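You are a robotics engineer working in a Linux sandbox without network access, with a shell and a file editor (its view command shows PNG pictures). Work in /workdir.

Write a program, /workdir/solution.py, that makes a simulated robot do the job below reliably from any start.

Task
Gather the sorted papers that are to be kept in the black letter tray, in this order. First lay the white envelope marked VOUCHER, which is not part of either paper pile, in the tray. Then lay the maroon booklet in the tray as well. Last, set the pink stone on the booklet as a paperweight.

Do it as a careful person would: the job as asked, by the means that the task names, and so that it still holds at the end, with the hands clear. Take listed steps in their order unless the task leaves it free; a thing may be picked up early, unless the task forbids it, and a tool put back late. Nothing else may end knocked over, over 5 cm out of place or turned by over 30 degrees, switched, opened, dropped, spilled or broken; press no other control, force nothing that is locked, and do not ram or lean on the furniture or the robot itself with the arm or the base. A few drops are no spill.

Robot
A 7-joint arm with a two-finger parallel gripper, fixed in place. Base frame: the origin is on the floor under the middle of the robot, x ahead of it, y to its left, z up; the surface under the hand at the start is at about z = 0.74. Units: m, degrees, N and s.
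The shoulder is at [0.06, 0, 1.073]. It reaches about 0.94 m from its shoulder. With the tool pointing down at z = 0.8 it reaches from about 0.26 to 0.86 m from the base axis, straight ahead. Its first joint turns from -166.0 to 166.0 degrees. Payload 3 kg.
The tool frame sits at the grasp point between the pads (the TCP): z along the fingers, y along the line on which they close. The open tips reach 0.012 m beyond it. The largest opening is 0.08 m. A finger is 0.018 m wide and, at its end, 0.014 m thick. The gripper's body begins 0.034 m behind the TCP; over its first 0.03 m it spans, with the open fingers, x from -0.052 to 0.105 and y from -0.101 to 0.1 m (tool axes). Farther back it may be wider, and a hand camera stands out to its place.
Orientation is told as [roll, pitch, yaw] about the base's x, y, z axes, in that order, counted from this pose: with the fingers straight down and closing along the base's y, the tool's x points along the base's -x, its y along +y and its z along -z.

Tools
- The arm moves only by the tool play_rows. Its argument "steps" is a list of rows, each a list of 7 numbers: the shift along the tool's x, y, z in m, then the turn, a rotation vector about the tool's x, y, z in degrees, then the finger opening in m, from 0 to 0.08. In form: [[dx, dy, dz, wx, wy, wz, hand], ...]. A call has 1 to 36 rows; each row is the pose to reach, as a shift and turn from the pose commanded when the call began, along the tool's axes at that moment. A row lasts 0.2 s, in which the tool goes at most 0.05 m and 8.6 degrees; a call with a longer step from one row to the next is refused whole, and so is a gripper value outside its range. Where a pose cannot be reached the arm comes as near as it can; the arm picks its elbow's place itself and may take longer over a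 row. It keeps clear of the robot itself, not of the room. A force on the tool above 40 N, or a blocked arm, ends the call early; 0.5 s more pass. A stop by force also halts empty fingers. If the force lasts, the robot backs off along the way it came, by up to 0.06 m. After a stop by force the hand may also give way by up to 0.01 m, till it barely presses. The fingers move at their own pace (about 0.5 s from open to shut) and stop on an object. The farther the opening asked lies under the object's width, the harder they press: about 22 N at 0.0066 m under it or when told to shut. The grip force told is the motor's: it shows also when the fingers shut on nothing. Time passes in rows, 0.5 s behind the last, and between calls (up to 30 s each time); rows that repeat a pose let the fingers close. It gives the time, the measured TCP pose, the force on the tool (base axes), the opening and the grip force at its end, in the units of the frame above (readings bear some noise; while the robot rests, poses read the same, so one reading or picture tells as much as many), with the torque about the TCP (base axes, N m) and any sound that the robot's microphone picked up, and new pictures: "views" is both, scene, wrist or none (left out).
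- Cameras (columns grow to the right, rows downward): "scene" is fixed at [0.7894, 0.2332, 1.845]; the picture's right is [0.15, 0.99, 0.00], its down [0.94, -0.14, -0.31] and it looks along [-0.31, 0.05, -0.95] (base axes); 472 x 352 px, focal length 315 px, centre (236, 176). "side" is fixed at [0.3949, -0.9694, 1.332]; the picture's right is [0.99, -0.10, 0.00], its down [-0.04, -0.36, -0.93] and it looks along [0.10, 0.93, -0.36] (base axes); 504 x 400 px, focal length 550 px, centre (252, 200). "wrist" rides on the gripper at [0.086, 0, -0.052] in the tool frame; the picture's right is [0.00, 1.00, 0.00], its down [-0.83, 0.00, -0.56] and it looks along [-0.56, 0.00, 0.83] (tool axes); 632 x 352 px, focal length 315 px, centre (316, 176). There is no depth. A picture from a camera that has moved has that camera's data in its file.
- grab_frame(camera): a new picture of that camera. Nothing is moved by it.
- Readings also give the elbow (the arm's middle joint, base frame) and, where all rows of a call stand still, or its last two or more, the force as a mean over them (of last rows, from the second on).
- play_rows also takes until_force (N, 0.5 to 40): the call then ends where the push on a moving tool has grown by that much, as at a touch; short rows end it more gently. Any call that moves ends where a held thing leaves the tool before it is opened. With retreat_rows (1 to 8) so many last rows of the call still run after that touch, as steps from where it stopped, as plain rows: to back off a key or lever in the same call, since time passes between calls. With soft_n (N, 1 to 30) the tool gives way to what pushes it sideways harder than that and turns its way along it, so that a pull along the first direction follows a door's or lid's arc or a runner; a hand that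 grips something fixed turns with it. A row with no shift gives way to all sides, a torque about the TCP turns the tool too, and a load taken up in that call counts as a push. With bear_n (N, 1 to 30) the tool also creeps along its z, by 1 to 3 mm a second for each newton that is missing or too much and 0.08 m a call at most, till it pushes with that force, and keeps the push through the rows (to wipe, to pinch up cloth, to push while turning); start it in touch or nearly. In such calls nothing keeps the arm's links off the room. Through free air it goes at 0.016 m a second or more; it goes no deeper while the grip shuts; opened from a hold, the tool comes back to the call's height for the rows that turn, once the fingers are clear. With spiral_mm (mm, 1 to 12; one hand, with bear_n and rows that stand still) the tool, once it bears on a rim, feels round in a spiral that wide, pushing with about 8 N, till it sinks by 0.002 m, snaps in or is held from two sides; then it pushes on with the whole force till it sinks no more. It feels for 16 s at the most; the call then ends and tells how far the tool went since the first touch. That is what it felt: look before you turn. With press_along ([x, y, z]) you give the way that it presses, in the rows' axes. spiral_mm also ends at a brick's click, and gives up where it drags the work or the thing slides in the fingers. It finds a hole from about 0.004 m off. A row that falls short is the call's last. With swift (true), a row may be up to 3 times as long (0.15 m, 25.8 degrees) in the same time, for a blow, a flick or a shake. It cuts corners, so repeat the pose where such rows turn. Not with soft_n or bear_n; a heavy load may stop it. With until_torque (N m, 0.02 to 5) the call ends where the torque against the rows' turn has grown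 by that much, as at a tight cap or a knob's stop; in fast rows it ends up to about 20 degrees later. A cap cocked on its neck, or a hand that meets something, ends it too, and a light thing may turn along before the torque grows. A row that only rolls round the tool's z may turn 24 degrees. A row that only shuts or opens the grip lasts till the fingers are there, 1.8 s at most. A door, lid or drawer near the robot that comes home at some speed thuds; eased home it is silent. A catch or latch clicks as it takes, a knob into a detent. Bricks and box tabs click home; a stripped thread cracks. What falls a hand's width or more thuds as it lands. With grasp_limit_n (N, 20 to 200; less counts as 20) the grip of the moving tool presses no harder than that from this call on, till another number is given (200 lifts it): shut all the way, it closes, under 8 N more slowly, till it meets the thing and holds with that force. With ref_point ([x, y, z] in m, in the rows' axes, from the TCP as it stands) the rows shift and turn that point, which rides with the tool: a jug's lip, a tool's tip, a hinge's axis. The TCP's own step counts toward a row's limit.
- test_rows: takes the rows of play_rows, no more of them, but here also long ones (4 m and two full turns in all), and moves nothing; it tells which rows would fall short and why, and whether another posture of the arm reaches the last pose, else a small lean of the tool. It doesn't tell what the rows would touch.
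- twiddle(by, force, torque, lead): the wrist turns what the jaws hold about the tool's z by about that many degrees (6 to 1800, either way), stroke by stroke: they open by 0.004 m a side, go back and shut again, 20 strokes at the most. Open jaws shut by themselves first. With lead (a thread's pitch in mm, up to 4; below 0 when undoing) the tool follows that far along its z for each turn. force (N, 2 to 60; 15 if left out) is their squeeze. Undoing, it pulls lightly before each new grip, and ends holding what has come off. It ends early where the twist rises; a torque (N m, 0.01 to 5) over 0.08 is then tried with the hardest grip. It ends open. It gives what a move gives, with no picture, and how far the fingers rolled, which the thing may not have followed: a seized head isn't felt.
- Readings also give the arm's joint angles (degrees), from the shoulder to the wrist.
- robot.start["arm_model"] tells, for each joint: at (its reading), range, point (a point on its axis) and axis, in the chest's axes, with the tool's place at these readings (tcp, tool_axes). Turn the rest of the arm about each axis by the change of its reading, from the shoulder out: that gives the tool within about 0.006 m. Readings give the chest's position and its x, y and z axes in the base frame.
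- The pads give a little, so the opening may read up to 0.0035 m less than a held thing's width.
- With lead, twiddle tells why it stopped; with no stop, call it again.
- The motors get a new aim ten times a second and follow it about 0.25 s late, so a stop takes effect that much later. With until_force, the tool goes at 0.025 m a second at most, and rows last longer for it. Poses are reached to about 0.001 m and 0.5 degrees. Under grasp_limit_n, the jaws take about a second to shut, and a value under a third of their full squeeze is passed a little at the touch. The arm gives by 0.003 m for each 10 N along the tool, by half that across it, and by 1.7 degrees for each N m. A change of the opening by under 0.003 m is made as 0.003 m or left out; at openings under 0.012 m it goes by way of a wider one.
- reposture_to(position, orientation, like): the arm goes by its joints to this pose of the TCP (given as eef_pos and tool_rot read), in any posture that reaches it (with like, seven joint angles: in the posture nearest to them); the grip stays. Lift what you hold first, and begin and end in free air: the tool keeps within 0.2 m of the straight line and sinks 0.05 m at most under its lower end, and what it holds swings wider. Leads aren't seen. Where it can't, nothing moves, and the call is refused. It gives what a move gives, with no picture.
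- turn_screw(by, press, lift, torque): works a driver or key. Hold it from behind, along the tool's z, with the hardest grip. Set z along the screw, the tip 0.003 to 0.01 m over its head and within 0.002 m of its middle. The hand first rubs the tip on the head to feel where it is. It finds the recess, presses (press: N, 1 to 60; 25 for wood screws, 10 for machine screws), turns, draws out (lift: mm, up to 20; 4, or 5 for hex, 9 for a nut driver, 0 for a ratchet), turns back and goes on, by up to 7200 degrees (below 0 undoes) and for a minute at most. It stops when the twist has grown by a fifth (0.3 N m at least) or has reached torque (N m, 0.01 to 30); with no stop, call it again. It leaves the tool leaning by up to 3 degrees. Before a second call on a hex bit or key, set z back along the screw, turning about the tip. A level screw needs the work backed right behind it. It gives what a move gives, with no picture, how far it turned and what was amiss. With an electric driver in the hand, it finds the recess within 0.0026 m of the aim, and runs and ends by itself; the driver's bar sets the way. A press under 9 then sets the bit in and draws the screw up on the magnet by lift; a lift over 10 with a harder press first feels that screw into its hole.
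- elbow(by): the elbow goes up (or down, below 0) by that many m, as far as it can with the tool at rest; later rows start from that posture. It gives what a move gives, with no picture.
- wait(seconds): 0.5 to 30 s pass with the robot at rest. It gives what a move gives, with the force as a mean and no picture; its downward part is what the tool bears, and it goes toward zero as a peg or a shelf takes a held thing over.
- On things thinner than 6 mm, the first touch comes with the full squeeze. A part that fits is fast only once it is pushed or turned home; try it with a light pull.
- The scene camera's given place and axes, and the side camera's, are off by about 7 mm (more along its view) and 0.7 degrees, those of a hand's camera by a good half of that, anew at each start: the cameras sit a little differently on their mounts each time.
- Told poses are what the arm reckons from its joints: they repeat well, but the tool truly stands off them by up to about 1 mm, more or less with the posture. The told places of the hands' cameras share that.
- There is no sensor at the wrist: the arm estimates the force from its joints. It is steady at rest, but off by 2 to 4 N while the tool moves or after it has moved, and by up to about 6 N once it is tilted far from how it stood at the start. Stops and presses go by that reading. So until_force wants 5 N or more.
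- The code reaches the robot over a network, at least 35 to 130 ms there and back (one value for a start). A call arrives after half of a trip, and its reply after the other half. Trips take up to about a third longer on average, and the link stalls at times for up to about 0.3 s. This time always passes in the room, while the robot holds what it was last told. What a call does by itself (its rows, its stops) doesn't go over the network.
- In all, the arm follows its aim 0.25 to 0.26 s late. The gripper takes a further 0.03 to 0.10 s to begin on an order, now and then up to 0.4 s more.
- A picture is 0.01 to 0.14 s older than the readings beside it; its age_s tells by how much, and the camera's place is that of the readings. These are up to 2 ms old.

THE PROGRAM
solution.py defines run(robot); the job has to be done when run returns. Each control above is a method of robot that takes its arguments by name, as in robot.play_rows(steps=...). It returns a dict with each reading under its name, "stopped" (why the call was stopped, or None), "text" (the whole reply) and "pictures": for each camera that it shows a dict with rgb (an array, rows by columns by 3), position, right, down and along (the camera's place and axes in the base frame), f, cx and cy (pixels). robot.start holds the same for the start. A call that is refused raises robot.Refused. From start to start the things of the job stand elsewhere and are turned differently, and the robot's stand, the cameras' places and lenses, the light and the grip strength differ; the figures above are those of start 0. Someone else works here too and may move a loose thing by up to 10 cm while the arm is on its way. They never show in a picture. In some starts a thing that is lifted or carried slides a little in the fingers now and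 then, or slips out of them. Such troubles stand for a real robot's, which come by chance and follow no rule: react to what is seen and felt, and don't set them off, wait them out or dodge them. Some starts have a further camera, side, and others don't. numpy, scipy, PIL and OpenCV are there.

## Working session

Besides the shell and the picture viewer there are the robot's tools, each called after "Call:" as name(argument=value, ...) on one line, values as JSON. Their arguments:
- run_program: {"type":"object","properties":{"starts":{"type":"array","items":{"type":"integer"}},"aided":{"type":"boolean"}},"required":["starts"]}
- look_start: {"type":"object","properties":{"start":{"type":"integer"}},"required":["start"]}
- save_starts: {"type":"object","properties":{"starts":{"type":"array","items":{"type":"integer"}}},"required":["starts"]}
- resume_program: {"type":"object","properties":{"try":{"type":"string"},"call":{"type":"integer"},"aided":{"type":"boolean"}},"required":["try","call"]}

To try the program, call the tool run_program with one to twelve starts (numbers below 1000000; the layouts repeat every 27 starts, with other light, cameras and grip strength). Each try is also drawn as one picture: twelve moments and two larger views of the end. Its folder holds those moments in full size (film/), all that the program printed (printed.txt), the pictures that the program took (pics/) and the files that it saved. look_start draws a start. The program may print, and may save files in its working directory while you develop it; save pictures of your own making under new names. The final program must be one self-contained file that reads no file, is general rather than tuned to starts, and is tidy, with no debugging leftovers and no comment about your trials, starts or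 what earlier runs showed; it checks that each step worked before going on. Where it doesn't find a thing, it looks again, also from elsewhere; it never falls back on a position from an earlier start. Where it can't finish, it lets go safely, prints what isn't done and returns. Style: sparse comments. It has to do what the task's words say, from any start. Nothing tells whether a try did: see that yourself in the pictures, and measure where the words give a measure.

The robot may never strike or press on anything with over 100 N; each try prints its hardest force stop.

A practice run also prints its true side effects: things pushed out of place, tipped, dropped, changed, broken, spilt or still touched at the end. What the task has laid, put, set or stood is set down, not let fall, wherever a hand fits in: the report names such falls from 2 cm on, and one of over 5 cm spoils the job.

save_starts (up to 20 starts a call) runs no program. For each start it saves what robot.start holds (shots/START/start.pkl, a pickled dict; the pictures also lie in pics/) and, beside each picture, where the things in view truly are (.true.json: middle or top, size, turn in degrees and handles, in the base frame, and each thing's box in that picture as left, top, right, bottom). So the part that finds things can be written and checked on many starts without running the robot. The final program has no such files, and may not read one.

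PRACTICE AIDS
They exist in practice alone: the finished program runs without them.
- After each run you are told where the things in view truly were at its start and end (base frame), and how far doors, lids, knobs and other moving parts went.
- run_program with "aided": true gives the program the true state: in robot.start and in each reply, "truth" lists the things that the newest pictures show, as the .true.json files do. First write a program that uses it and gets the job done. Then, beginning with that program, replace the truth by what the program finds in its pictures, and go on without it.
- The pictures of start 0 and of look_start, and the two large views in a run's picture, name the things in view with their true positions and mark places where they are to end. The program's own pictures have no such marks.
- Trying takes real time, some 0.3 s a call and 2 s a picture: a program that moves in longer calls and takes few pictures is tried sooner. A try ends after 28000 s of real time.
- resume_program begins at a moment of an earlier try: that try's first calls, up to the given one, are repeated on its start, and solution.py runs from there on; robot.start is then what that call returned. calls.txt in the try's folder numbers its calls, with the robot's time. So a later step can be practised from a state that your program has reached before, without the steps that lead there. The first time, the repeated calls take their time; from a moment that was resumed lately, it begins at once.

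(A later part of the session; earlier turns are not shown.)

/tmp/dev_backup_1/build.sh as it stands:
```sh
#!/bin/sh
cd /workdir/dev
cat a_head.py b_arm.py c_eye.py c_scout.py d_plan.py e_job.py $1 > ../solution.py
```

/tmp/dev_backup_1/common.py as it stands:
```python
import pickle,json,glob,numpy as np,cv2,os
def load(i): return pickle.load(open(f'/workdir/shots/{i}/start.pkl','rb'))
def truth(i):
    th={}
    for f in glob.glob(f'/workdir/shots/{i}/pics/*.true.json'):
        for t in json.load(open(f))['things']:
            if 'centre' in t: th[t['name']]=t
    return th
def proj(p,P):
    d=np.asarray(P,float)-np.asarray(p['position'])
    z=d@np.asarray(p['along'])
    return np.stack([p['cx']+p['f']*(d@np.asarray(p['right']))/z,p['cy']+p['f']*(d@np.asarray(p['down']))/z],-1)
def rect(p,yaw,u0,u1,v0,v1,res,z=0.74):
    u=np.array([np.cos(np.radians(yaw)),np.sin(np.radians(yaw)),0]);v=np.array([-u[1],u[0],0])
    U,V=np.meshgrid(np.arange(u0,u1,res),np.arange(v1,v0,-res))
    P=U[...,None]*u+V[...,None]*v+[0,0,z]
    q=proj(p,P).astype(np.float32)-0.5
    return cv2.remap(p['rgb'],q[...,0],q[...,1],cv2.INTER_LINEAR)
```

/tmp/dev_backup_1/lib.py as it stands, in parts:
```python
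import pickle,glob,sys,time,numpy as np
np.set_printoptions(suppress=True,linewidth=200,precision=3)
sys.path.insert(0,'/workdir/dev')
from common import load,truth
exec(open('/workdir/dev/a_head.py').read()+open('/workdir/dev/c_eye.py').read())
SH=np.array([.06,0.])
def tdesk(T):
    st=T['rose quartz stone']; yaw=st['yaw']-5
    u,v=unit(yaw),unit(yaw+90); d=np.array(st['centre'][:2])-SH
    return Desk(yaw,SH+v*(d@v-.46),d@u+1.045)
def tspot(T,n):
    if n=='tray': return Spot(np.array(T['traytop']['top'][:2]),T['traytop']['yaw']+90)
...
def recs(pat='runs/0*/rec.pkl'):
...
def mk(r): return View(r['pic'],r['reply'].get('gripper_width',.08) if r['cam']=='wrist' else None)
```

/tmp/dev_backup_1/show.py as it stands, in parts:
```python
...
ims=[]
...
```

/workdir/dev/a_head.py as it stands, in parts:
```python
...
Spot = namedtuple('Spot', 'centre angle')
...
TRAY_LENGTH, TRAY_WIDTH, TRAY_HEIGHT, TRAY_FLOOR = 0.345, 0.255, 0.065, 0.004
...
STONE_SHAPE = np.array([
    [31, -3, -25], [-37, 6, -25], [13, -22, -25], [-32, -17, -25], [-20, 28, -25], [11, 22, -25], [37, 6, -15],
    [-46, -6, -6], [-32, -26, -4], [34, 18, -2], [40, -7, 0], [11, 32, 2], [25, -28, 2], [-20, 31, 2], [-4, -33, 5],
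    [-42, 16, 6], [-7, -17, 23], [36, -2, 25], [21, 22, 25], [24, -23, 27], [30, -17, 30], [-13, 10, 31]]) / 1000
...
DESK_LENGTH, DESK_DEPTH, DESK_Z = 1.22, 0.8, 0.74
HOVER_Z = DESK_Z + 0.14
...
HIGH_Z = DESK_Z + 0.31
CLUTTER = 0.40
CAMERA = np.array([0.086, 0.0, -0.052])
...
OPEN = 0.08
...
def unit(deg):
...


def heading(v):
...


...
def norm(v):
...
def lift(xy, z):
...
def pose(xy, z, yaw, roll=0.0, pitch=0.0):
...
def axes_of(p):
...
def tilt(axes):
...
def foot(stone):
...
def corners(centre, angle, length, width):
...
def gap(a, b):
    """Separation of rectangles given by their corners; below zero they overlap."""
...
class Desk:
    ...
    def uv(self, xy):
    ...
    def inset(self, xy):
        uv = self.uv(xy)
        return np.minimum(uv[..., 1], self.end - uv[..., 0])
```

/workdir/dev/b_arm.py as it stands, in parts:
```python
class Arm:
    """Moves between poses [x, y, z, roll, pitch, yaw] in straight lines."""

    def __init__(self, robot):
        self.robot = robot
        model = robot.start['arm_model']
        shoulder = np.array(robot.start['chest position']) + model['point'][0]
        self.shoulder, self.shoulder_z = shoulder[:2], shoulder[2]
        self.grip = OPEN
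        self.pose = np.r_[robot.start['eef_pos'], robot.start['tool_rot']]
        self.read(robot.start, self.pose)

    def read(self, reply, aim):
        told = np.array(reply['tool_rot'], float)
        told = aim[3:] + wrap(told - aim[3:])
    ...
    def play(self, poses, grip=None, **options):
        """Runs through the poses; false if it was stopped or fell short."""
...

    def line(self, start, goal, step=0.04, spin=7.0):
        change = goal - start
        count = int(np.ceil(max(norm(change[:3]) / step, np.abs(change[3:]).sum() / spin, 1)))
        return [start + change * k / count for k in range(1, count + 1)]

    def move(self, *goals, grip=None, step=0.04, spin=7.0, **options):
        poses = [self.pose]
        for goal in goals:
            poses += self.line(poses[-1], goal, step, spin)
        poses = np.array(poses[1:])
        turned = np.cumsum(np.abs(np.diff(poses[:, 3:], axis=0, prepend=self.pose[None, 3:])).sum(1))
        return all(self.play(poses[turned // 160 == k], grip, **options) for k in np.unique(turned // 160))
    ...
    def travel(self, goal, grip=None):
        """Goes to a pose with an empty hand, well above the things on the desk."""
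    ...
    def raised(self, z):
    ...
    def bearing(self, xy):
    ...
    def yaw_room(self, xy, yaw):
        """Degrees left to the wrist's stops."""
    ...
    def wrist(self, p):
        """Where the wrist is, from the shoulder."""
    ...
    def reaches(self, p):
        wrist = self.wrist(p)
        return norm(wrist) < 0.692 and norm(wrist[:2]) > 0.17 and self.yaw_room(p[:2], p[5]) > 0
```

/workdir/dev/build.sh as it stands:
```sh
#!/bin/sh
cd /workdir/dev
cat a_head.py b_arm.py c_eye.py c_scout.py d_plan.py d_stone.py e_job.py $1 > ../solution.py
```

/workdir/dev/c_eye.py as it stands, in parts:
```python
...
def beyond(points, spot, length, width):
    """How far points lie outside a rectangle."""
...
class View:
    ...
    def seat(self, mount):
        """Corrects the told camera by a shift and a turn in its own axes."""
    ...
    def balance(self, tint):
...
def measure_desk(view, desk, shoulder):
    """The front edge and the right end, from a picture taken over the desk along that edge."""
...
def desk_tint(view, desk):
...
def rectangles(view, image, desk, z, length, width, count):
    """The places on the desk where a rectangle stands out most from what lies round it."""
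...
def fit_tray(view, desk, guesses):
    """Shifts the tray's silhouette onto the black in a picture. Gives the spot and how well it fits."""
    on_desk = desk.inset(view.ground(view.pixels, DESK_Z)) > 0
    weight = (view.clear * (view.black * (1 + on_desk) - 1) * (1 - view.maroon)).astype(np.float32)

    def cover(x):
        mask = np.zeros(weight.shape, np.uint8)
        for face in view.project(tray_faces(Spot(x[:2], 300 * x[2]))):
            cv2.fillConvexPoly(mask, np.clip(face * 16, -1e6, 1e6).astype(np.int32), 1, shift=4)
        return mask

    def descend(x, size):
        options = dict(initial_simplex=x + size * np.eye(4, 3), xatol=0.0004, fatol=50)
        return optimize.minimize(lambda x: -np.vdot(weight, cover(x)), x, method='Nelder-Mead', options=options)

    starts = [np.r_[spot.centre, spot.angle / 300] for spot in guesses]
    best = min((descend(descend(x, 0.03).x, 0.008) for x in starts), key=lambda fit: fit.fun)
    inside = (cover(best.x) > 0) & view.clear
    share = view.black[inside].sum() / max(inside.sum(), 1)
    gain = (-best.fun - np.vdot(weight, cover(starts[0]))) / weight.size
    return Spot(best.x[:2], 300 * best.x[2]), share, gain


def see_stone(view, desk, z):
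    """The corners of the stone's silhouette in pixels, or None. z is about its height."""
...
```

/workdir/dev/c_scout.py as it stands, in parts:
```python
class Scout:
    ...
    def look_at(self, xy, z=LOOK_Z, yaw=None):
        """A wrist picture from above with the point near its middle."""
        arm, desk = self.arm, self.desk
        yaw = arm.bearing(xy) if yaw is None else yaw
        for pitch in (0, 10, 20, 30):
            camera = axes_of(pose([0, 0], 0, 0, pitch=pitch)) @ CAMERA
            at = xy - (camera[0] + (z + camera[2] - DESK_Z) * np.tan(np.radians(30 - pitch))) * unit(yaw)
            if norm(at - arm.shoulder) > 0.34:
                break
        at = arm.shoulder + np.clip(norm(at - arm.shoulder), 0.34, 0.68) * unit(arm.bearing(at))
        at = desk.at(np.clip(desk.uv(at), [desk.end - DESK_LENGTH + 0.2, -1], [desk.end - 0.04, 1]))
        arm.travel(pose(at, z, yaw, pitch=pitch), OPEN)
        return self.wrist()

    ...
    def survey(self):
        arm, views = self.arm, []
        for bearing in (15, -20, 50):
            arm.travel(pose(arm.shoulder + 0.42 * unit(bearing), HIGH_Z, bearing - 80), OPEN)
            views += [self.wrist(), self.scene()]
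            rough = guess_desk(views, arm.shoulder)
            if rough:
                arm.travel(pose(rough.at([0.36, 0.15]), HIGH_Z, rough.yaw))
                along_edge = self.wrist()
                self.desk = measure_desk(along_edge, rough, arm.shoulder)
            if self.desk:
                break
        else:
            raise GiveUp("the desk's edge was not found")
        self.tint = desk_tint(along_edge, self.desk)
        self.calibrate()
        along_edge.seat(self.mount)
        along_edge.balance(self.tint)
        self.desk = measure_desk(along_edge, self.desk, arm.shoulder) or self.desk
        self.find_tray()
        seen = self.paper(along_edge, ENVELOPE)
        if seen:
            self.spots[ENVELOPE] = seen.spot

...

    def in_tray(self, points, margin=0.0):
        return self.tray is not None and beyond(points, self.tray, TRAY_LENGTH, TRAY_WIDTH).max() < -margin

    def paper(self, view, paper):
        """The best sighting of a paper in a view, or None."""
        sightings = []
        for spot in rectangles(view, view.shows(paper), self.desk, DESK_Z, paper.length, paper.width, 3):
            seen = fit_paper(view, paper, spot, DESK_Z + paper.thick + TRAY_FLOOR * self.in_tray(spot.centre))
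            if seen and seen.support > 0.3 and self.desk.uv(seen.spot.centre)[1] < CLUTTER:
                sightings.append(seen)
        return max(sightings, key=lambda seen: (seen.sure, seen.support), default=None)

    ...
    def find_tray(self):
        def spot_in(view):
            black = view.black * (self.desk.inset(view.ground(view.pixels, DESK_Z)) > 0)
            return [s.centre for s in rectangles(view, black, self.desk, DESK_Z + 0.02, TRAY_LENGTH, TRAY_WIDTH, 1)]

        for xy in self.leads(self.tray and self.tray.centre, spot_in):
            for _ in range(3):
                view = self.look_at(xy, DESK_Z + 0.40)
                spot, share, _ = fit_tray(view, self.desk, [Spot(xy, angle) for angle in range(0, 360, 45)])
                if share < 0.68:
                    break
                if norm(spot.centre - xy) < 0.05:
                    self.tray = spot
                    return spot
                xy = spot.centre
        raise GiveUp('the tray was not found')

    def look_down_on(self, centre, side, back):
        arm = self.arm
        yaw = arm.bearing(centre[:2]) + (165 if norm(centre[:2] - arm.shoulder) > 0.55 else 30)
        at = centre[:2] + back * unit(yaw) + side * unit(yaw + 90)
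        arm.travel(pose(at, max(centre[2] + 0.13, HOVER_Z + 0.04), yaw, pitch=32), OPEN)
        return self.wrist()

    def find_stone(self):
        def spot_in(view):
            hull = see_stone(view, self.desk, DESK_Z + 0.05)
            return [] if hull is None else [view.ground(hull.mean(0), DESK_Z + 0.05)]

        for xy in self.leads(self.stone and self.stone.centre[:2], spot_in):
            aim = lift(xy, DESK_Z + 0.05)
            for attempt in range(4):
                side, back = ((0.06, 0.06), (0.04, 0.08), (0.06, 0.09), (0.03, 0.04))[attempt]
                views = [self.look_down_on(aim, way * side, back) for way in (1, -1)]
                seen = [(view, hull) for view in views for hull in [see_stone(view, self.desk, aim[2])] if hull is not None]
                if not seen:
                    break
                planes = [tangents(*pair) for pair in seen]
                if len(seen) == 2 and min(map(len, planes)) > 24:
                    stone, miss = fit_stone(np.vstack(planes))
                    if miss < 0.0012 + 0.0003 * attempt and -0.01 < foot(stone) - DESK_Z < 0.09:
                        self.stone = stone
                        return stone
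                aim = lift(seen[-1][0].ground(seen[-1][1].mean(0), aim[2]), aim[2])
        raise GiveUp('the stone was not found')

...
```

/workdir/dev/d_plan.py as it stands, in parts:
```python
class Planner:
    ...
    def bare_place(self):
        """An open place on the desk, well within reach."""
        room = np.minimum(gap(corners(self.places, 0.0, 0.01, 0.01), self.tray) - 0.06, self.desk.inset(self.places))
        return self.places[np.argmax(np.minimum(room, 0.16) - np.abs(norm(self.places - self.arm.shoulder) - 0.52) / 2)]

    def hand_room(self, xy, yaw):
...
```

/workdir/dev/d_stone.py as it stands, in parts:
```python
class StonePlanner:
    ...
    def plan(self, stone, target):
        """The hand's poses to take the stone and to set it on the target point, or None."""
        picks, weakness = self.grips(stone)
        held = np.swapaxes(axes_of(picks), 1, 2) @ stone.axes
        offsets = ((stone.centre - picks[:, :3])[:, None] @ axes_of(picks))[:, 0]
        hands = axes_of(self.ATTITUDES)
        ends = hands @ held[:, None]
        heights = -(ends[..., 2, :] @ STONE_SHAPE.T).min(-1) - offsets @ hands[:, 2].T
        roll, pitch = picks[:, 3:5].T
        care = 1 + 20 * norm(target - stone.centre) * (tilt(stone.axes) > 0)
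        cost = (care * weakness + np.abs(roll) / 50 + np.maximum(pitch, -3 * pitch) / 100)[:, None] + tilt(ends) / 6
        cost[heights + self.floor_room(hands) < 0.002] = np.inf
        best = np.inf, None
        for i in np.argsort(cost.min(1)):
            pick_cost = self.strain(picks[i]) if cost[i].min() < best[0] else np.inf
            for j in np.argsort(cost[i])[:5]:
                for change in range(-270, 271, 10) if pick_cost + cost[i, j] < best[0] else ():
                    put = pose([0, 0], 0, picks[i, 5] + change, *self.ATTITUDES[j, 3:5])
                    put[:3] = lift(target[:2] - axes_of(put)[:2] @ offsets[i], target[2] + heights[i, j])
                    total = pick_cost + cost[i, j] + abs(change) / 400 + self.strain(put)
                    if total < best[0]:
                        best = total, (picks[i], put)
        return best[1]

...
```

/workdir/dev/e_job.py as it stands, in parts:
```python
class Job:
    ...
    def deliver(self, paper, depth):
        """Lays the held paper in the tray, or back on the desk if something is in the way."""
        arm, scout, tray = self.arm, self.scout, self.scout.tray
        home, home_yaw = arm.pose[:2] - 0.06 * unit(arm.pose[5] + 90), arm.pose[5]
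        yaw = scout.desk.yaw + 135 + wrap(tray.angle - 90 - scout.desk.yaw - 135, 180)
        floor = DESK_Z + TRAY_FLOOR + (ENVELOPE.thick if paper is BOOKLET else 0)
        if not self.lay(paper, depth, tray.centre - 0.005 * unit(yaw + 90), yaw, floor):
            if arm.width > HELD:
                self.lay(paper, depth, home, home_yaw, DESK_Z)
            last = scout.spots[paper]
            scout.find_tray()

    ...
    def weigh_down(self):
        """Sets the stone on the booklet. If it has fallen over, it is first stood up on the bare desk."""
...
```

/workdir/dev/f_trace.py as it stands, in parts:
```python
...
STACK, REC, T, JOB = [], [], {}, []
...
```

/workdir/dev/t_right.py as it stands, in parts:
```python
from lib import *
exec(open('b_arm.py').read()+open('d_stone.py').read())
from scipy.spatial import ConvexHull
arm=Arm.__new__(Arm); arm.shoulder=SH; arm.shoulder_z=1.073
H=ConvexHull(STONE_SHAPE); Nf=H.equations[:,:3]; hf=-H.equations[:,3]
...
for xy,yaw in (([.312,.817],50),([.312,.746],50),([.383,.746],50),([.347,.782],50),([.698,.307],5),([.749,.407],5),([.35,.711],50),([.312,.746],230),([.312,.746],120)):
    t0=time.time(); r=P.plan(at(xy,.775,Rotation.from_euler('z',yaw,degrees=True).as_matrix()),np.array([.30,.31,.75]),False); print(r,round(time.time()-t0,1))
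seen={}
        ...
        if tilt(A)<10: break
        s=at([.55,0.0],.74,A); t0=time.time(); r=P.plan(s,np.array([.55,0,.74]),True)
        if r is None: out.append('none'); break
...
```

```bash
cd /workdir/dev && cat > q.py <<'E'
from lib import *
from scipy.spatial import ConvexHull
H=ConvexHull(STONE_SHAPE); Nf=H.equations[:,:3]; hf=-H.equations[:,3]
dirs=Rotation.random(20000,random_state=1).as_matrix()[:,2]
h=(dirs@STONE_SHAPE.T).max(1)
for n,hh in sorted(zip(map(tuple,Nf),hf),key=lambda a:a[0][2]):
    n=np.array(n); ang=np.degrees(np.arccos(np.clip(dirs@n,-1,1)))
    low=ang[h<hh-0.0002]
    ring=(ang>7)&(ang<10)
    print(n.round(2),'tilt %.0f az %.0f h %.1f'%(np.degrees(np.arccos(-n[2])),heading(n),hh*1000),'nearest lower %.0f'%(low.min() if len(low) else 180),'ring rise %.2f'%(1000*(h[ring].min()-hh)))
E
python3 q.py; cat ../runs/020*/log.txt | cut -c1-160; grep -h "tilt" ../runs/0*/log.txt | grep -o "tilt [0-9]*" | sort | uniq -c | sort -k1 -n -r | head -30
```

```text
[-0. -0. -1.] tilt 0 az -180 h 25.0 nearest lower 180 ring rise 2.73
[-0. -0. -1.] tilt 0 az -180 h 25.0 nearest lower 180 ring rise 2.73
[-0. -0. -1.] tilt 0 az -180 h 25.0 nearest lower 180 ring rise 2.73
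[-0. -0. -1.] tilt 0 az -180 h 25.0 nearest lower 180 ring rise 2.73
[ 0.54  0.43 -0.72] tilt 44 az 39 h 33.5 nearest lower 10 ring rise -0.23
[-0.84 -0.18 -0.51] tilt 59 az -168 h 42.8 nearest lower 13 ring rise 0.24
[ 0.59  0.66 -0.47] tilt 62 az 48 h 32.7 nearest lower 6 ring rise -0.50
[ 0.66 -0.62 -0.43] tilt 65 az -43 h 32.9 nearest lower 22 ring rise 0.45
[-0.1  -0.91 -0.39] tilt 67 az -96 h 28.6 nearest lower 57 ring rise 1.01
[-0.1  -0.91 -0.39] tilt 67 az -96 h 28.6 nearest lower 57 ring rise 0.99
[ 0.91 -0.21 -0.36] tilt 69 az -13 h 37.8 nearest lower 6 ring rise -1.08
[ 0.74 -0.57 -0.36] tilt 69 az -37 h 33.7 nearest lower 4 ring rise -0.53
[ 0.18  0.92 -0.34] tilt 70 az 79 h 30.8 nearest lower 43 ring rise 0.60
[ 0.45  0.84 -0.31] tilt 72 az 61 h 31.1 nearest lower 47 ring rise 0.37
[-0.75  0.58 -0.31] tilt 72 az 142 h 39.1 nearest lower 9 ring rise -0.50
[ 0.14 -0.95 -0.27] tilt 74 az -82 h 29.5 nearest lower 12 ring rise -0.12
[-0.92  0.3  -0.25] tilt 76 az 162 h 42.0 nearest lower 6 ring rise -0.72
[-0.78 -0.57 -0.25] tilt 76 az -144 h 40.9 nearest lower 7 ring rise -0.39
[-0.03  0.99 -0.11] tilt 84 az 92 h 31.2 nearest lower 20 ring rise 0.20
[-0.57  0.82 -0.09] tilt 85 az 125 h 36.5 nearest lower 10 ring rise -0.32
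[0.97 0.23 0.01] tilt 90 az 14 h 37.3 nearest lower 15 ring rise -0.10
[ 0.81 -0.57  0.08] tilt 95 az -35 h 36.6 nearest lower 10 ring rise -0.10
[0.96 0.24 0.11] tilt 96 az 14 h 36.9 nearest lower 16 ring rise 0.17
[0.53 0.84 0.13] tilt 98 az 58 h 32.9 nearest lower 16 ring rise 0.29
[ 0.65 -0.74  0.17] tilt 100 az -49 h 37.3 nearest lower 6 ring rise -0.53
[ 0.19 -0.96  0.2 ] tilt 102 az -79 h 32.0 nearest lower 14 ring rise 0.02
[ 0.93 -0.3   0.21] tilt 102 az -18 h 39.3 nearest lower 4 ring rise -0.80
[0.81 0.5  0.31] tilt 108 az 32 h 35.8 nearest lower 13 ring rise -0.13
[-0.03  0.91  0.41] tilt 114 az 92 h 29.7 nearest lower 12 ring rise -0.12
[-0.37 -0.72  0.58] tilt 126 az -117 h 28.3 nearest lower 15 ring rise 0.07
[-0.37  0.71  0.6 ] tilt 127 az 118 h 30.6 nearest lower 3 ring rise -1.17
[-0.17  0.78  0.6 ] tilt 127 az 102 h 28.7 nearest lower 69 ring rise 0.87
[-0.23 -0.75  0.63] tilt 129 az -107 h 28.7 nearest lower 8 ring rise -0.23
[-0.62 -0.36  0.7 ] tilt 134 az -150 h 26.5 nearest lower 132 ring rise 1.01
[-0.66 -0.26  0.7 ] tilt 135 az -158 h 27.7 nearest lower 2 ring rise -0.80
[-0.62 -0.35  0.7 ] tilt 135 az -151 h 26.4 nearest lower 133 ring rise 1.05
[-0.18 -0.32  0.93] tilt 159 az -120 h 28.1 nearest lower 22 ring rise 0.25
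[0.3  0.19 0.93] tilt 159 az 32 h 33.9 nearest lower 2 ring rise -2.93
[-0.17 -0.3   0.94] tilt 160 az -119 h 28.3 nearest lower 18 ring rise 0.06
[0.12 0.15 0.98] tilt 169 az 52 h 30.4 nearest lower 23 ring rise 0.37
 STOP #0 stopped in row 15: the held thing left the tool; the commanded pose is now the measured one
     find booklet -> [-0.14   0.184] 80 err [1.6 1.1] 0.4 pics 2 #13
   calibrate -> None [ 1.461 -4.152 -0.801] [0.211 0.173 0.149] pics 6 #22
   find_tray -> [-0.089  0.166] -10 err [1.  1.6] 0.1 pics 6 #34
 survey -> None desk yaw -44.91 stone uv [-0.818  0.167] #34
 find booklet -> [-0.14   0.177] 80 err [-1.8 -3.5] 0.4 pics 1 #36
 find_stone -> [-0.173  0.166] foot 0.746 tilt 85 err [-0.3 -2.2 -2.8] 0 pics 3 #42
   plan [  0.264   0.453   0.779  -5.      5.    198.511] [  0.613   0.104   0.775 -20.      0.    188.511]
   feel True [0. 0. 1.] calls 1 [-0.7 -0.3  0. ] False
   ~ envelope [ 0.001 -0.003  0.   ] 0 z 0.745 tilt 0 #48
   ~ booklet [ 0.001 -0.003  0.   ] 0 z 0.747 tilt 0 #48
     ~ stone [0.    0.    0.081] 0 z 0.862 tilt 85 #49
     ~ stone [ 0.348 -0.349 -0.001] 27 z 0.861 tilt 71 #50
     ~ stone [ 0.002  0.    -0.085] 2 z 0.776 tilt 71 #51
     feel True [ 0.  1. 10.] calls 1 [-0.4 -0.4 -4.4] True
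   carry_stone [  0.613   0.104   0.775 -20.      0.    188.511] -> True w 0.0568 q [ -14.   36.   21.  122.   17.   27. -200.] #51
   ~ stone [ 0.004  0.    -0.002] 18 z 0.774 tilt 70 #52
 move_stone [-0.173  0.166] foot 0.746 tilt 85 -> True w 0.0796 q [ -21.   27.   26.  123.   14.   35. -198.] #53
 find_tray -> [-0.088  0.168] -10 err [2.4 1.9] 0.2 pics 1 #59
 find booklet -> [-0.139  0.176] 80 err [-2.7 -2.2] 0.1 pics 1 #61
 find_stone -> [0.323 0.169] foot 0.731 tilt 81 err [ 0.3  2.7 -5.7] 11 pics 6 #77
   plan [ 0.628  0.105  0.778 10.    40.    47.49 ] [  0.617   0.094   0.791  20.    -20.     47.49 ]
   feel True [-1. -0. -1.] calls 1 [-0.8 -1.7  0.1] False
     ~ stone [0.    0.001 0.037] 0 z 0.811 tilt 70 #86
     ~ stone [-0.005 -0.003 -0.004] -51 z 0.807 tilt 35 #87
     ~ stone [ 0.     0.    -0.023] 0 z 0.784 tilt 35 #88
     feel True [ 0.  0. 12.] calls 1 [ 1.7 -0.4 -1.8] True
   carry_stone [  0.617   0.094   0.791  20.    -20.     47.49 ] -> True w 0.0712 q [-16.  34.  22. 121.  31.  33. -76.] #88
   ~ stone [ 0.006  0.004 -0.016] 6 z 0.768 tilt 0 #89
 move_stone [0.323 0.169] foot 0.731 tilt 81 -> True w 0.08 q [-20.  25.  21. 122.  30.  41. -76.] #90
 find_tray -> [-0.086  0.167] -9 err [3.2 0.3] 0.6 pics 1 #94
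 find booklet -> [-0.139  0.176] 80 err [-2.8 -2.1] 0.0 pics 1 #96
 find_stone -> [0.324 0.173] foot 0.734 tilt 0 err [ 2.8  0.2 -6.1] 0 pics 3 #103
   plan [  0.623   0.104   0.758   0.      0.    173.561] [  0.296   0.434   0.774   0.      0.    123.561]
   feel True [ 0. -0.  5.] calls 1 [-0.3  0.2  0. ] True
     ~ stone [0.    0.    0.097] 0 z 0.865 tilt 0 #112
     ~ stone [-0.325  0.335  0.   ] -51 z 0.865 tilt 3 #113
     ~ stone [ 0.    -0.001 -0.087] 0 z 0.778 tilt 1 #114
     feel True [0. 0. 9.] calls 1 [-0.6 -0.5 -3.7] True
   carry_stone [  0.296   0.434   0.774   0.      0.    123.561] -> True w 0.0636 q [ 60.  26.   1. 137.  -2.  17. -61.] #114
   ~ stone [0. 0. 0.] 0 z 0.778 tilt 0 #115
 move_stone [0.324 0.173] foot 0.734 tilt 0 -> True w 0.08 q [ 59.  15.   2. 139.  -1.  26. -61.] #116
 find_tray -> [-0.089  0.168] -9 err [2.1 2.4] 0.6 pics 1 #119
 find booklet -> [-0.138  0.176] 80 err [-2.7 -2.6] 0.1 pics 1 #121
 find_stone -> [-0.141  0.174] foot 0.748 tilt 0 err [-0.4 -2.7 -2.4] 0 pics 2 #125
    361 tilt 0
    202 tilt 45
     42 tilt 11
     23 tilt 40
     22 tilt 32
     22 tilt 31
     22 tilt 22
     21 tilt 41
     20 tilt 12
     20 tilt 10
     20 tilt 1
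     19 tilt 2
     17 tilt 24
     13 tilt 3
     10 tilt 25
      8 tilt 128
      6 tilt 85
      5 tilt 42
      5 tilt 39
      5 tilt 33
      5 tilt 30
      4 tilt 5
      4 tilt 21
      4 tilt 129
      3 tilt 8
      3 tilt 7
      3 tilt 6
      3 tilt 14
      3 tilt 13
      2 tilt 91
```

```bash
cd /workdir/dev && python3 - <<'E'
import re
def sub(f,a,b):
    s=open(f).read(); assert s.count(a)==1,(f,a,s.count(a)); open(f,'w').write(s.replace(a,b))
sub('b_arm.py','''    """Moves between poses [x, y, z, roll, pitch, yaw] in straight lines."""

''','''    """Moves between poses [x, y, z, roll, pitch, yaw] in straight lines."""

    # The camera, the gripper's sides and the wrist, in tool axes, each with the room that it needs.
    BULGES = np.array([[0.105, 0, -0.06, 0], [0, 0.101, -0.06, 0], [0, -0.101, -0.06, 0], [0, 0, -0.22, 0.06]])

''')
sub('b_arm.py','''        self.grip = OPEN
        self.pose = np.r_[robot''','''        self.grip, self.desk = OPEN, None
        self.pose = np.r_[robot''')
sub('b_arm.py','''    def line(self, start, goal, step=0.04, spin=7.0):
        change = goal - start
        count = int(np.ceil(max(norm(change[:3]) / step, np.abs(change[3:]).sum() / spin, 1)))
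        return [start + change * k / count for k in range(1, count + 1)]

    def move(self, *goals, grip=None, step=0.04, spin=7.0, **options):
        poses = [self.pose]
        for goal in goals:
            poses += self.line(poses[-1], goal, step, spin)
        poses = np.array(poses[1:])
''','''    def wall_room(self, p):
        """How far the hand stays from the desk's left end, where the wall is."""
        if self.desk is None:
            return np.inf
        u = self.desk.uv((p[:3] + self.BULGES[:, :3] @ axes_of(p).T)[:, :2])[:, 0]
        return (u - self.BULGES[:, 3]).min() - self.desk.end + DESK_LENGTH

    def off_wall(self, p):
        room = self.wall_room(p)
        return p if room >= 0 else p - np.r_[room * self.desk.axes[0], 0, 0, 0, 0]

    def line(self, start, goal, step, spin):
        change = goal - start
        count = int(np.ceil(max(norm(change[:3]) / step, np.abs(change[3:]).sum() / spin, 1)))
        return [start + change * k / count for k in range(1, count + 1)]

    def move(self, *goals, grip=None, step=0.04, spin=7.0, **options):
        poses = [self.pose]
        for goal in goals:
            for p in self.line(poses[-1], goal, step, spin):
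                poses += self.line(poses[-1], self.off_wall(p), 0.045, 8.0)
        poses = np.array(poses[1:])
''')
sub('b_arm.py','''        return norm(wrist) < 0.692 and norm(wrist[:2]) > 0.17 and self.yaw_room(p[:2], p[5]) > 0
''','''        return (norm(wrist) < 0.692 and norm(wrist[:2]) > 0.17
                and self.yaw_room(p[:2], p[5]) > 0 and self.wall_room(p) > 0)
''')
sub('c_scout.py','''        self.tint = desk_tint(along_edge, self.desk)
''','''        arm.desk = self.desk
        self.tint = desk_tint(along_edge, self.desk)
''')
sub('c_scout.py','''        self.desk = measure_desk(along_edge, self.desk, arm.shoulder) or self.desk
''','''        arm.desk = self.desk = measure_desk(along_edge, self.desk, arm.shoulder) or self.desk
''')
sub('c_scout.py','''        at = desk.at(np.clip(desk.uv(at), [desk.end - DESK_LENGTH + 0.2, -1], [desk.end - 0.04, 1]))
''','''        at = desk.at(np.minimum(desk.uv(at), [desk.end - 0.04, np.inf]))
''')
sub('c_scout.py','''    def look_down_on(self, centre, side, back):
        arm = self.arm
        yaw = arm.bearing(centre[:2]) + (165 if norm(centre[:2] - arm.shoulder) > 0.55 else 30)
        at = centre[:2] + back * unit(yaw) + side * unit(yaw + 90)
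        arm.travel(pose(at, max(centre[2] + 0.13, HOVER_Z + 0.04), yaw, pitch=32), OPEN)
        return self.wrist()
''','''    def look_down_on(self, centre, yaw, side, back):
        at = centre[:2] + back * unit(yaw) + side * unit(yaw + 90)
        self.arm.travel(pose(at, max(centre[2] + 0.13, HOVER_Z + 0.04), yaw, pitch=32), OPEN)
        return self.wrist()
''')
sub('c_scout.py','''            aim = lift(xy, DESK_Z + 0.05)
            for attempt in range(4):
                side, back = ((0.06, 0.06), (0.04, 0.08), (0.06, 0.09), (0.03, 0.04))[attempt]
                views = [self.look_down_on(aim, way * side, back) for way in (1, -1)]
                seen = [(view, hull) for view in views for hull in [see_stone(view, self.desk, aim[2])] if hull is not None]
''','''            aim, bearing = lift(xy, DESK_Z + 0.05), self.arm.bearing(xy)
            yaw = bearing + 165 if norm(xy - self.arm.shoulder) > 0.58 else min(bearing + 30, self.desk.yaw + 90)
            for attempt, (side, back) in enumerate(((0.06, 0.06), (0.04, 0.08), (0.06, 0.09), (0.03, 0.04))):
                views = [self.look_down_on(aim, yaw, way * side, back) for way in (1, -1)]
                seen = [(view, see_stone(view, self.desk, aim[2])) for view in views]
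                seen = [(view, hull) for view, hull in seen if hull is not None]
''')
sub('c_scout.py','''-0.01 < foot(stone) - DESK_Z < 0.09''','''-0.015 < foot(stone) - DESK_Z < 0.09''')
sub('d_plan.py','''        room = np.minimum(gap(corners(self.places, 0.0, 0.01, 0.01), self.tray) - 0.06, self.desk.inset(self.places))
        return self.places[np.argmax(np.minimum(room, 0.16) - np.abs(norm(self.places - self.arm.shoulder) - 0.52) / 2)]
''','''        places = self.places[self.desk.uv(self.places)[:, 0] > 0.2]
        room = np.minimum(gap(corners(places, 0.0, 0.01, 0.01), self.tray) - 0.06, self.desk.inset(places))
        return places[np.argmax(np.minimum(room, 0.18) - np.abs(norm(places - self.arm.shoulder) - 0.52) / 2)]
''')
sub('d_stone.py','''        heights = -(ends[..., 2, :] @ STONE_SHAPE.T).min(-1) - offsets @ hands[:, 2].T
''','''        stands = -(ends[..., 2, :] @ STONE_SHAPE.T).min(-1)
        heights = stands - offsets @ hands[:, 2].T
''')
sub('d_stone.py','''        cost[heights + self''','''        # Left standing tall and far from upright, it would roll on.
        cost += 2000 * np.maximum(stands - 0.031, 0) * (tilt(ends) > 38)
        cost[heights + self''')
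E
sed -i 's/arm.shoulder_z=1.073/arm.shoulder_z=1.073; arm.desk=None/; s/,False); print/); print/; s/\[.55,0,.74\]),True)/[.55,0,.74]))/' t_right.py && python3 t_right.py | cut -c1-330
```

```text
(array([  0.312,   0.816,   0.801,   0.   ,  35.   , 229.858]), array([ 0.3  ,  0.311,  0.776,  0.   , 35.   , 79.858])) 0.5
(array([  0.312,   0.746,   0.8  ,   0.   ,   5.   , 231.335]), array([  0.3  ,   0.31 ,   0.775,   0.   ,   5.   , 231.335])) 0.2
(array([  0.383,   0.745,   0.801,   0.   ,  25.   , 229.589]), array([ 0.3  ,  0.311,  0.776,  0.   , 25.   , 69.589])) 0.6
(array([  0.347,   0.781,   0.801,   0.   ,  30.   , 229.846]), array([ 0.3  ,  0.311,  0.776,  0.   , 30.   , 79.846])) 0.5
(array([  0.698,   0.307,   0.799,   0.   ,   0.   , 182.696]), array([  0.3  ,   0.31 ,   0.774,   0.   ,   0.   , 232.696])) 0.3
(array([  0.748,   0.406,   0.802,   0.   ,  20.   , 184.571]), array([ 0.3  ,  0.311,  0.777,  0.   , 20.   , 64.571])) 0.4
(array([  0.35 ,   0.711,   0.799,   0.   ,   0.   , 230.811]), array([  0.3  ,   0.31 ,   0.774,   0.   ,   0.   , 230.811])) 0.1
(array([  0.312,   0.746,   0.801,   0.   ,   5.   , 228.335]), array([  0.3  ,   0.31 ,   0.776,   0.   ,   5.   , 228.335])) 0.1
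(array([  0.313,   0.746,   0.8  ,  -5.   ,   0.   , 117.335]), array([  0.3  ,   0.31 ,   0.775,  -5.   ,   0.   , 227.335])) 0.2
0 22 
44 1 [20.  0.][-10.  35.] w64 1->0 (0.1s)
59 1 [-15.  40.][ 10. -15.] w66 1->0 (0.3s)
65 9 [-20. -10.][15. 40.] w65 5->0 (0.1s)
67 13 [20. 15.][-20. -10.] w63 22->0 (0.1s)
70 6 [-20.  20.][ 20. -15.] w67 21->0 (0.1s)
72 13 [ 15. -10.][-15.  40.] w70 16->0 (0.1s)
74 4 [20. 30.][-20. -15.] w63 21->0 (0.1s)
84 5 [-20.  15.][ 20. -20.] w70 35->0 (0.1s)
85 3 [ 0. 40.][ 20. -20.] w63 33->0 (0.2s)
95 4 [20. 40.][-20. -20.] w63 26->0 (0.2s)
96 5 [ 20. -20.][-20.  40.] w60 26->0 (0.2s)
98 2 [ 20. -20.][-20.  40.] w72 27->0 (0.1s)
102 8 [15. 40.][-20. -20.] w68 37->0 (0.1s)
108 3 [-20.  40.][ 20. -20.] w67 38->0 (0.2s)
114 6 [15.  0.][-15.   5.] w60 84->84 (0.1s) | [20.  0.][-20.  40.] w70 34->0 (0.1s)
126 9 [-20.  30.][20.  0.] w65 92->74 (0.1s) | [20. 30.][-20. -15.] w63 22->0 (0.1s)
127 8 [-20.  30.][20. 20.] w62 91->84 (0.1s) | [-20.  15.][ 20. -20.] w70 35->0 (0.1s)
135 18 [-15.  10.][20.  0.] w64 116->126 (0.1s) | [-15.  30.][ 20. -10.] w71 86->74 (0.1s) | [-15. -15.][20. 30.] w62 25->0 (0.1s)
159 4 [-20.   5.][20. 25.] w65 116->126 (0.1s) | [-15.  30.][ 20. -10.] w71 85->74 (0.1s) | [20. 30.][-20. -15.] w63 21->0 (0.1s)
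169 6 [20.  0.][-20.  35.] w64 123->127 (0.1s) | [-20.  30.][20. 20.] w62 91->84 (0.1s) | [20.  0.][-20.  40.] w70 34->0 (0.1s)
```

```bash
cd /workdir/dev && python3 - <<'E'
import pickle
for d in ('012_start48','014_start61'):
    r=pickle.load(open(f'../runs/{d}/rec.pkl','rb'))[-1]; print(d,list(r['mount'].round(5)))
E
```

```text
012_start48 [np.float64(0.00337), np.float64(0.00081), np.float64(-0.00653), np.float64(-0.00019), np.float64(0.00421), np.float64(-0.00094)]
014_start61 [np.float64(1e-05), np.float64(-0.00367), np.float64(-0.00363), np.float64(0.01238), np.float64(-0.00033), np.float64(-0.00191)]
```

```bash
cd /workdir/dev && cat > x_end.py <<'E'

def do(self):
    JOB.append(self)
    self.arm.play([self.arm.pose] * 3, grip=OPEN); self.arm.move(self.arm.raised(HIGH_Z))
    self.scout.mount = np.array([.00337, .00081, -.00653, -.00019, .00421, -.00094])
    self.scout.calibrate = lambda: None
    self.scout.survey(); self.weigh_down()
Job.do = do
E
./build.sh "f_trace.py x_end.py"
```

```text
(no output)
```

Call:
resume_program(try="012_start48", call=170, aided=true)

```text
start 48: the program ran to its end; ended at 317 s after 21 calls; force stops 0; side effects: rose quartz tipped; rose quartz was dropped, not set down; rose quartz stone was let fall 8 cm into its place; picture: runs/021_start48/film.png
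truly, at the start (base frame, m): voucher envelope middle [0.887, -0.102, 0.741], turned -33.0 degrees; letter tray top [0.443, 0.261, 0.744], turned 129.0 degrees; maroon booklet middle [0.651, 0.012, 0.742], turned 68.0 degrees; rose quartz stone middle [0.383, 0.746, 0.803], turned -40.0 degrees
truly, at the end (base frame, m): voucher envelope middle [0.401, 0.223, 0.745], turned 128.0 degrees; letter tray top [0.443, 0.261, 0.744], turned 129.0 degrees; maroon booklet middle [0.396, 0.22, 0.747], turned -142.0 degrees; rose quartz stone middle [0.42, 0.34, 0.772], turned 74.0 degrees; letter tray middle [0.443, 0.261, 0.772], turned 129.0 degrees
truly, parts that move: button of the front black pen slides from 0 (shut) to 6 (open) mm: -0 at the start, -0 to -0 on the way, -0 at the end; near louvred closet door turns from 0 (shut) to 75 (open) degrees: 0 at the start, 0 to 0 on the way, 0 at the end
Not done (the booklet has left the tray): the envelope is not in the tray; the booklet is not in the tray; the stone is not on the booklet
```

```bash
cd /workdir && cat runs/021*/log.txt | cut -c1-170
```

```text
 STOP #0 stopped in row 19: the held thing left the tool; the commanded pose is now the measured one
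 ~ stone [0.    0.003 0.   ] 3 z 0.772 tilt 128 #1
   find_tray -> [-0.377  0.437] 88 err [-124.2  526.5] 4.1 pics 3 #16
 survey -> None desk yaw -45.26 stone uv [-0.734  0.194] #16
 find booklet -> [0.08  0.095] -7 err [1.7 1.9] -0.2 pics 2 #19
 let_go -> None  #21
```

```bash
cd /workdir && python3 dev/show.py /tmp/a.png 2 1 '*' runs/021_start48
```

```text
(no output)
```

View /tmp/a.png

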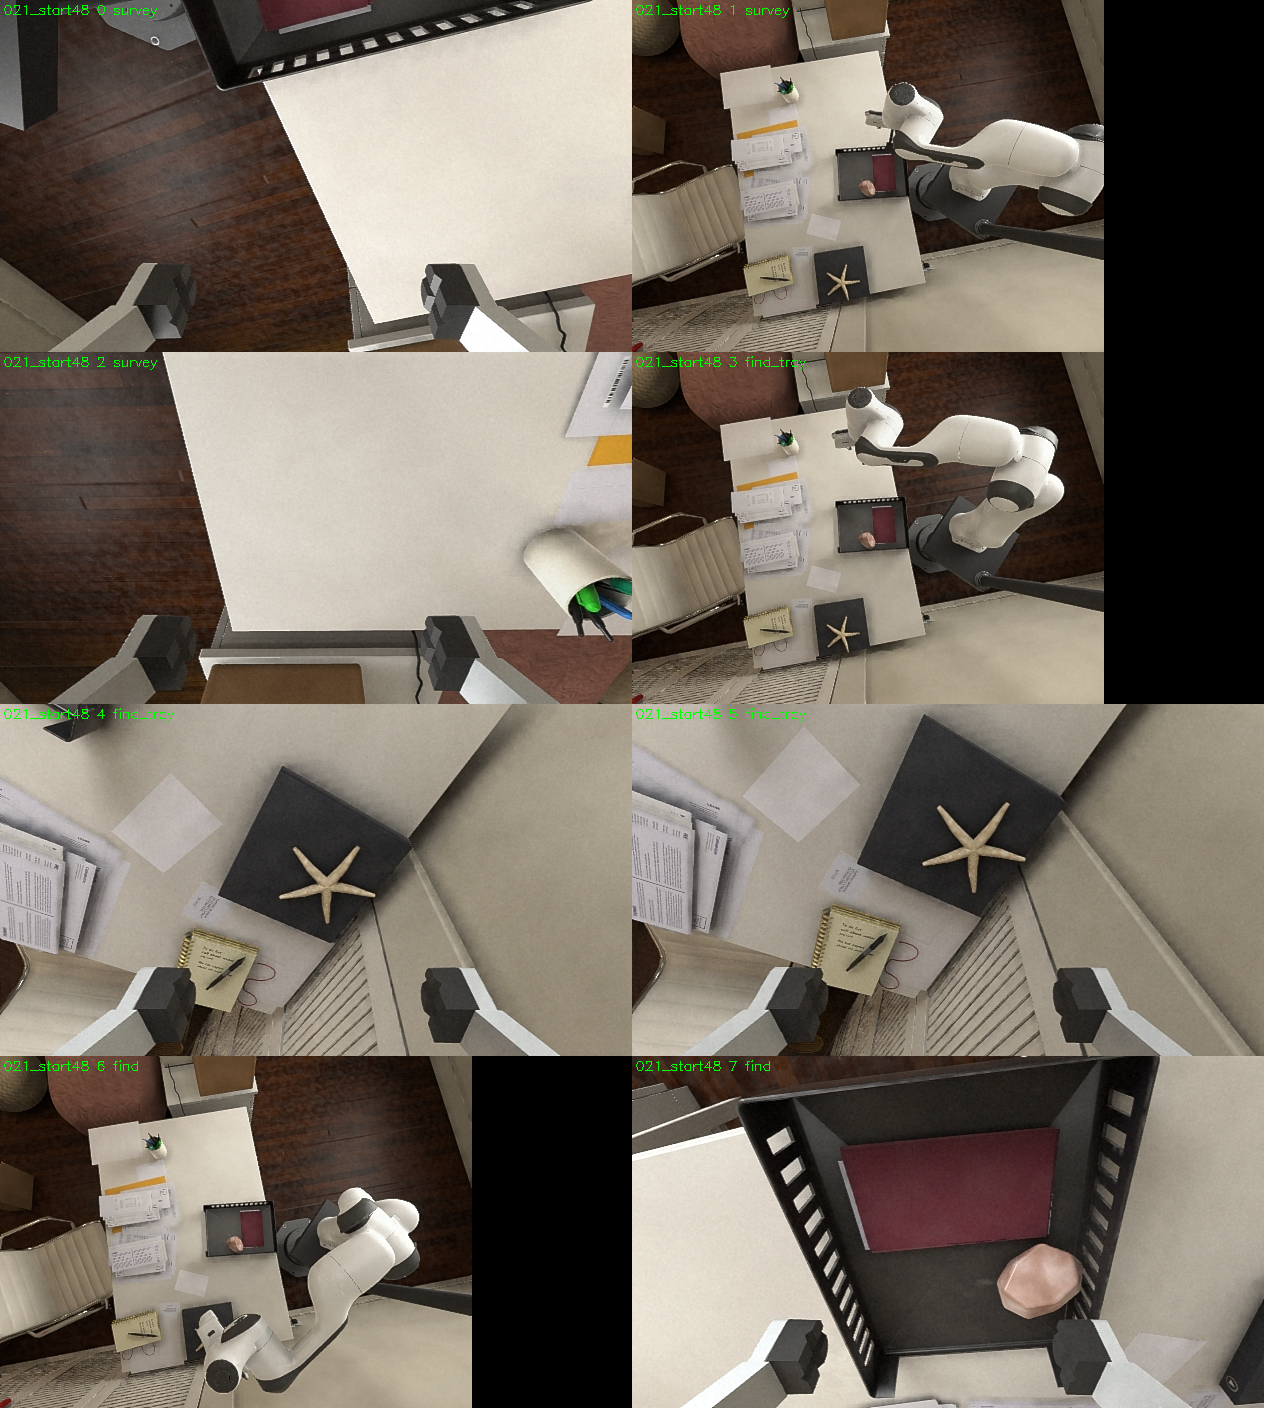

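```bash
cd /workdir/dev && cat > q.py <<'E'
from lib import *
out=[]
for pat in ('runs/01[2-4]*/rec.pkl','runs/021*/rec.pkl'):
  for name,rec in recs(pat):
    if '021' in name: d=tdesk(pickle.load(open('/workdir/runs/012_start48/rec.pkl','rb'))[0]['T'])
    else: d=tdesk(next(r for r in rec if 'rose quartz stone' in r['T'])['T'])
    rs=[r for r in rec if r['tag']=='find_tray' and r['cam']=='wrist']
    o=[]
    for r in (rs[0],rs[-1]):
        v=mk(r); v.seat(r['mount']); v.balance(desk_tint(v,d))
        g=tspot(r['T'],'tray') if '021' not in name else Spot(d.at([-.377,.437]),88+d.yaw)
        s,share,_=fit_tray(v,d,[Spot(g.centre,a) for a in (g.angle,g.angle+180)])
        o.append((d.uv(s.centre).round(2).tolist(),round(float(share),2)))
    print(name,o)
E
python3 q.py 2>&1 | tail -30
```

```text
012_start41 [([-0.01, 0.17], 0.95), ([-0.01, 0.17], 0.95)]
012_start42 [([0.11, 0.14], 0.97), ([0.11, 0.14], 0.97)]
012_start43 [([0.0, 0.2], 0.96), ([0.01, 0.2], 0.77)]
012_start44 [([-0.04, 0.2], 0.97), ([-0.04, 0.2], 0.97)]
012_start45 [([-0.02, 0.2], 0.97), ([-0.02, 0.2], 0.97)]
012_start46 [([-0.04, 0.17], 0.97), ([-0.04, 0.17], 0.97)]
012_start47 [([0.01, 0.25], 0.96), ([0.01, 0.25], 0.96)]
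012_start48 [([0.08, 0.16], 0.96), ([0.08, 0.16], 0.7)]
012_start49 [([-0.05, 0.21], 0.96), ([-0.05, 0.21], 0.96)]
012_start50 [([0.11, 0.25], 0.94), ([0.11, 0.25], 0.94)]
012_start51 [([0.0, 0.17], 0.97), ([0.0, 0.17], 0.97)]
012_start52 [([-0.01, 0.17], 0.98), ([-0.01, 0.17], 0.98)]
014_start53 [([0.06, 0.13], 0.94), ([0.06, 0.13], 0.77)]
014_start54 [([-0.11, 0.25], 0.96), ([-0.11, 0.25], 0.96)]
014_start55 [([-0.11, 0.12], 0.97), ([-0.11, 0.12], 0.97)]
014_start56 [([0.03, 0.13], 0.95), ([0.03, 0.13], 0.95)]
014_start57 [([-0.09, 0.14], 0.98), ([-0.09, 0.14], 0.98)]
014_start58 [([-0.05, 0.21], 0.97), ([-0.05, 0.21], 0.97)]
014_start59 [([-0.06, 0.2], 0.97), ([-0.06, 0.2], 0.97)]
014_start60 [([-0.04, 0.15], 0.97), ([-0.04, 0.15], 0.75)]
014_start61 [([-0.09, 0.17], 0.94), ([-0.09, 0.17], 0.76)]
014_start62 [([-0.11, 0.17], 0.97), ([-0.11, 0.17], 0.97)]
014_start63 [([-0.04, 0.19], 0.96), ([-0.04, 0.19], 0.96)]
014_start64 [([-0.07, 0.25], 0.96), ([-0.07, 0.25], 0.96)]
021_start48 [([-0.37, 0.44], 0.68), ([-0.37, 0.44], 0.69)]
```

```bash
cd /workdir/dev && cat > ed.py <<'E'
def sub(f,a,b):
    f='/workdir/dev/'+f
    s=open(f).read(); assert s.count(a)==1,(f,a,s.count(a)); open(f,'w').write(s.replace(a,b))
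E
python3 - <<'E'
from ed import sub
sub('c_eye.py','''    share = view.black[inside].sum() / max(inside.sum(), 1)
    gain = (-best.fun - np.vdot(weight, cover(starts[0]))) / weight.size
    return Spot(best.x[:2], 300 * best.x[2]), share, gain
''','''    return Spot(best.x[:2], 300 * best.x[2]), (view.black + view.maroon)[inside].sum() / max(inside.sum(), 1)
''')
sub('c_scout.py','''            return [s.centre for s in rectangles(view, black, self.desk, DESK_Z + 0.02, TRAY_LENGTH, TRAY_WIDTH, 1)]
''','''            spots = rectangles(view, black, self.desk, DESK_Z + 0.02, TRAY_LENGTH, TRAY_WIDTH, 2)
            return [spot.centre for spot in spots if self.desk.in_front(spot.centre)][:1]
''')
sub('c_scout.py','''                spot, share, _ = fit_tray(view, self.desk, [Spot(xy, angle) for angle in range(0, 360, 45)])
                if share < 0.68:
''','''                spot, share = fit_tray(view, self.desk, [Spot(xy, angle) for angle in range(0, 360, 45)])
                if share < 0.65 or not self.desk.in_front(spot.centre):
''')
sub('c_scout.py','''self.desk.uv(seen.spot.centre)[1] < CLUTTER:''','''self.desk.in_front(seen.spot.centre):''')
sub('a_head.py','''        return np.minimum(uv[..., 1], self.end - uv[..., 0])
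''','''        return np.minimum(uv[..., 1], self.end - uv[..., 0])

    def in_front(self, xy):
        """True on the desk's front strip, short of the piles and the box."""
        return self.inset(xy) > -0.01 and self.uv(xy)[1] < CLUTTER
''')
sub('a_head.py','CLUTTER = 0.40','CLUTTER = 0.39')
sub('c_scout.py','''    def in_tray(self, points, margin=0.0):
        return self.tray is not None and beyond(points, self.tray, TRAY_LENGTH, TRAY_WIDTH).max() < -margin
''','''    def in_tray(self, points):
        return self.tray is not None and beyond(points, self.tray, TRAY_LENGTH, TRAY_WIDTH).max() < 0
''')
sub('e_job.py','''            last = scout.spots[paper]
''','')
E
./build.sh "f_trace.py x_end.py"
```

```text
(no output)
```

Call:
resume_program(try="012_start48", call=170, aided=true)

```text
start 48: the program ran to its end; ended at 654 s after 297 calls; force stops 0; side effects: rose quartz was dropped, not set down; rose quartz stone was let fall 8 cm into its place; picture: runs/022_start48/film.png
truly, at the start (base frame, m): voucher envelope middle [0.887, -0.102, 0.741], turned -33.0 degrees; letter tray top [0.443, 0.261, 0.744], turned 129.0 degrees; maroon booklet middle [0.651, 0.012, 0.742], turned 68.0 degrees; rose quartz stone middle [0.383, 0.746, 0.803], turned -40.0 degrees
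truly, at the end (base frame, m): voucher envelope middle [0.412, 0.231, 0.745], turned 128.0 degrees; letter tray top [0.443, 0.261, 0.744], turned 129.0 degrees; maroon booklet middle [0.406, 0.228, 0.747], turned -142.0 degrees; rose quartz stone middle [0.403, 0.225, 0.778], turned -53.0 degrees; letter tray middle [0.443, 0.261, 0.772], turned 129.0 degrees; note sheet middle [0.489, 0.612, 0.74], its own corners [[0.401, 0.632, 0.74], [0.437, 0.538, 0.74], [0.577, 0.592, 0.74], [0.541, 0.685, 0.74]], 100% lying open
truly, parts that move: button of the front black pen slides from 0 (shut) to 6 (open) mm: -0 at the start, -0 to -0 on the way, -0 at the end
```

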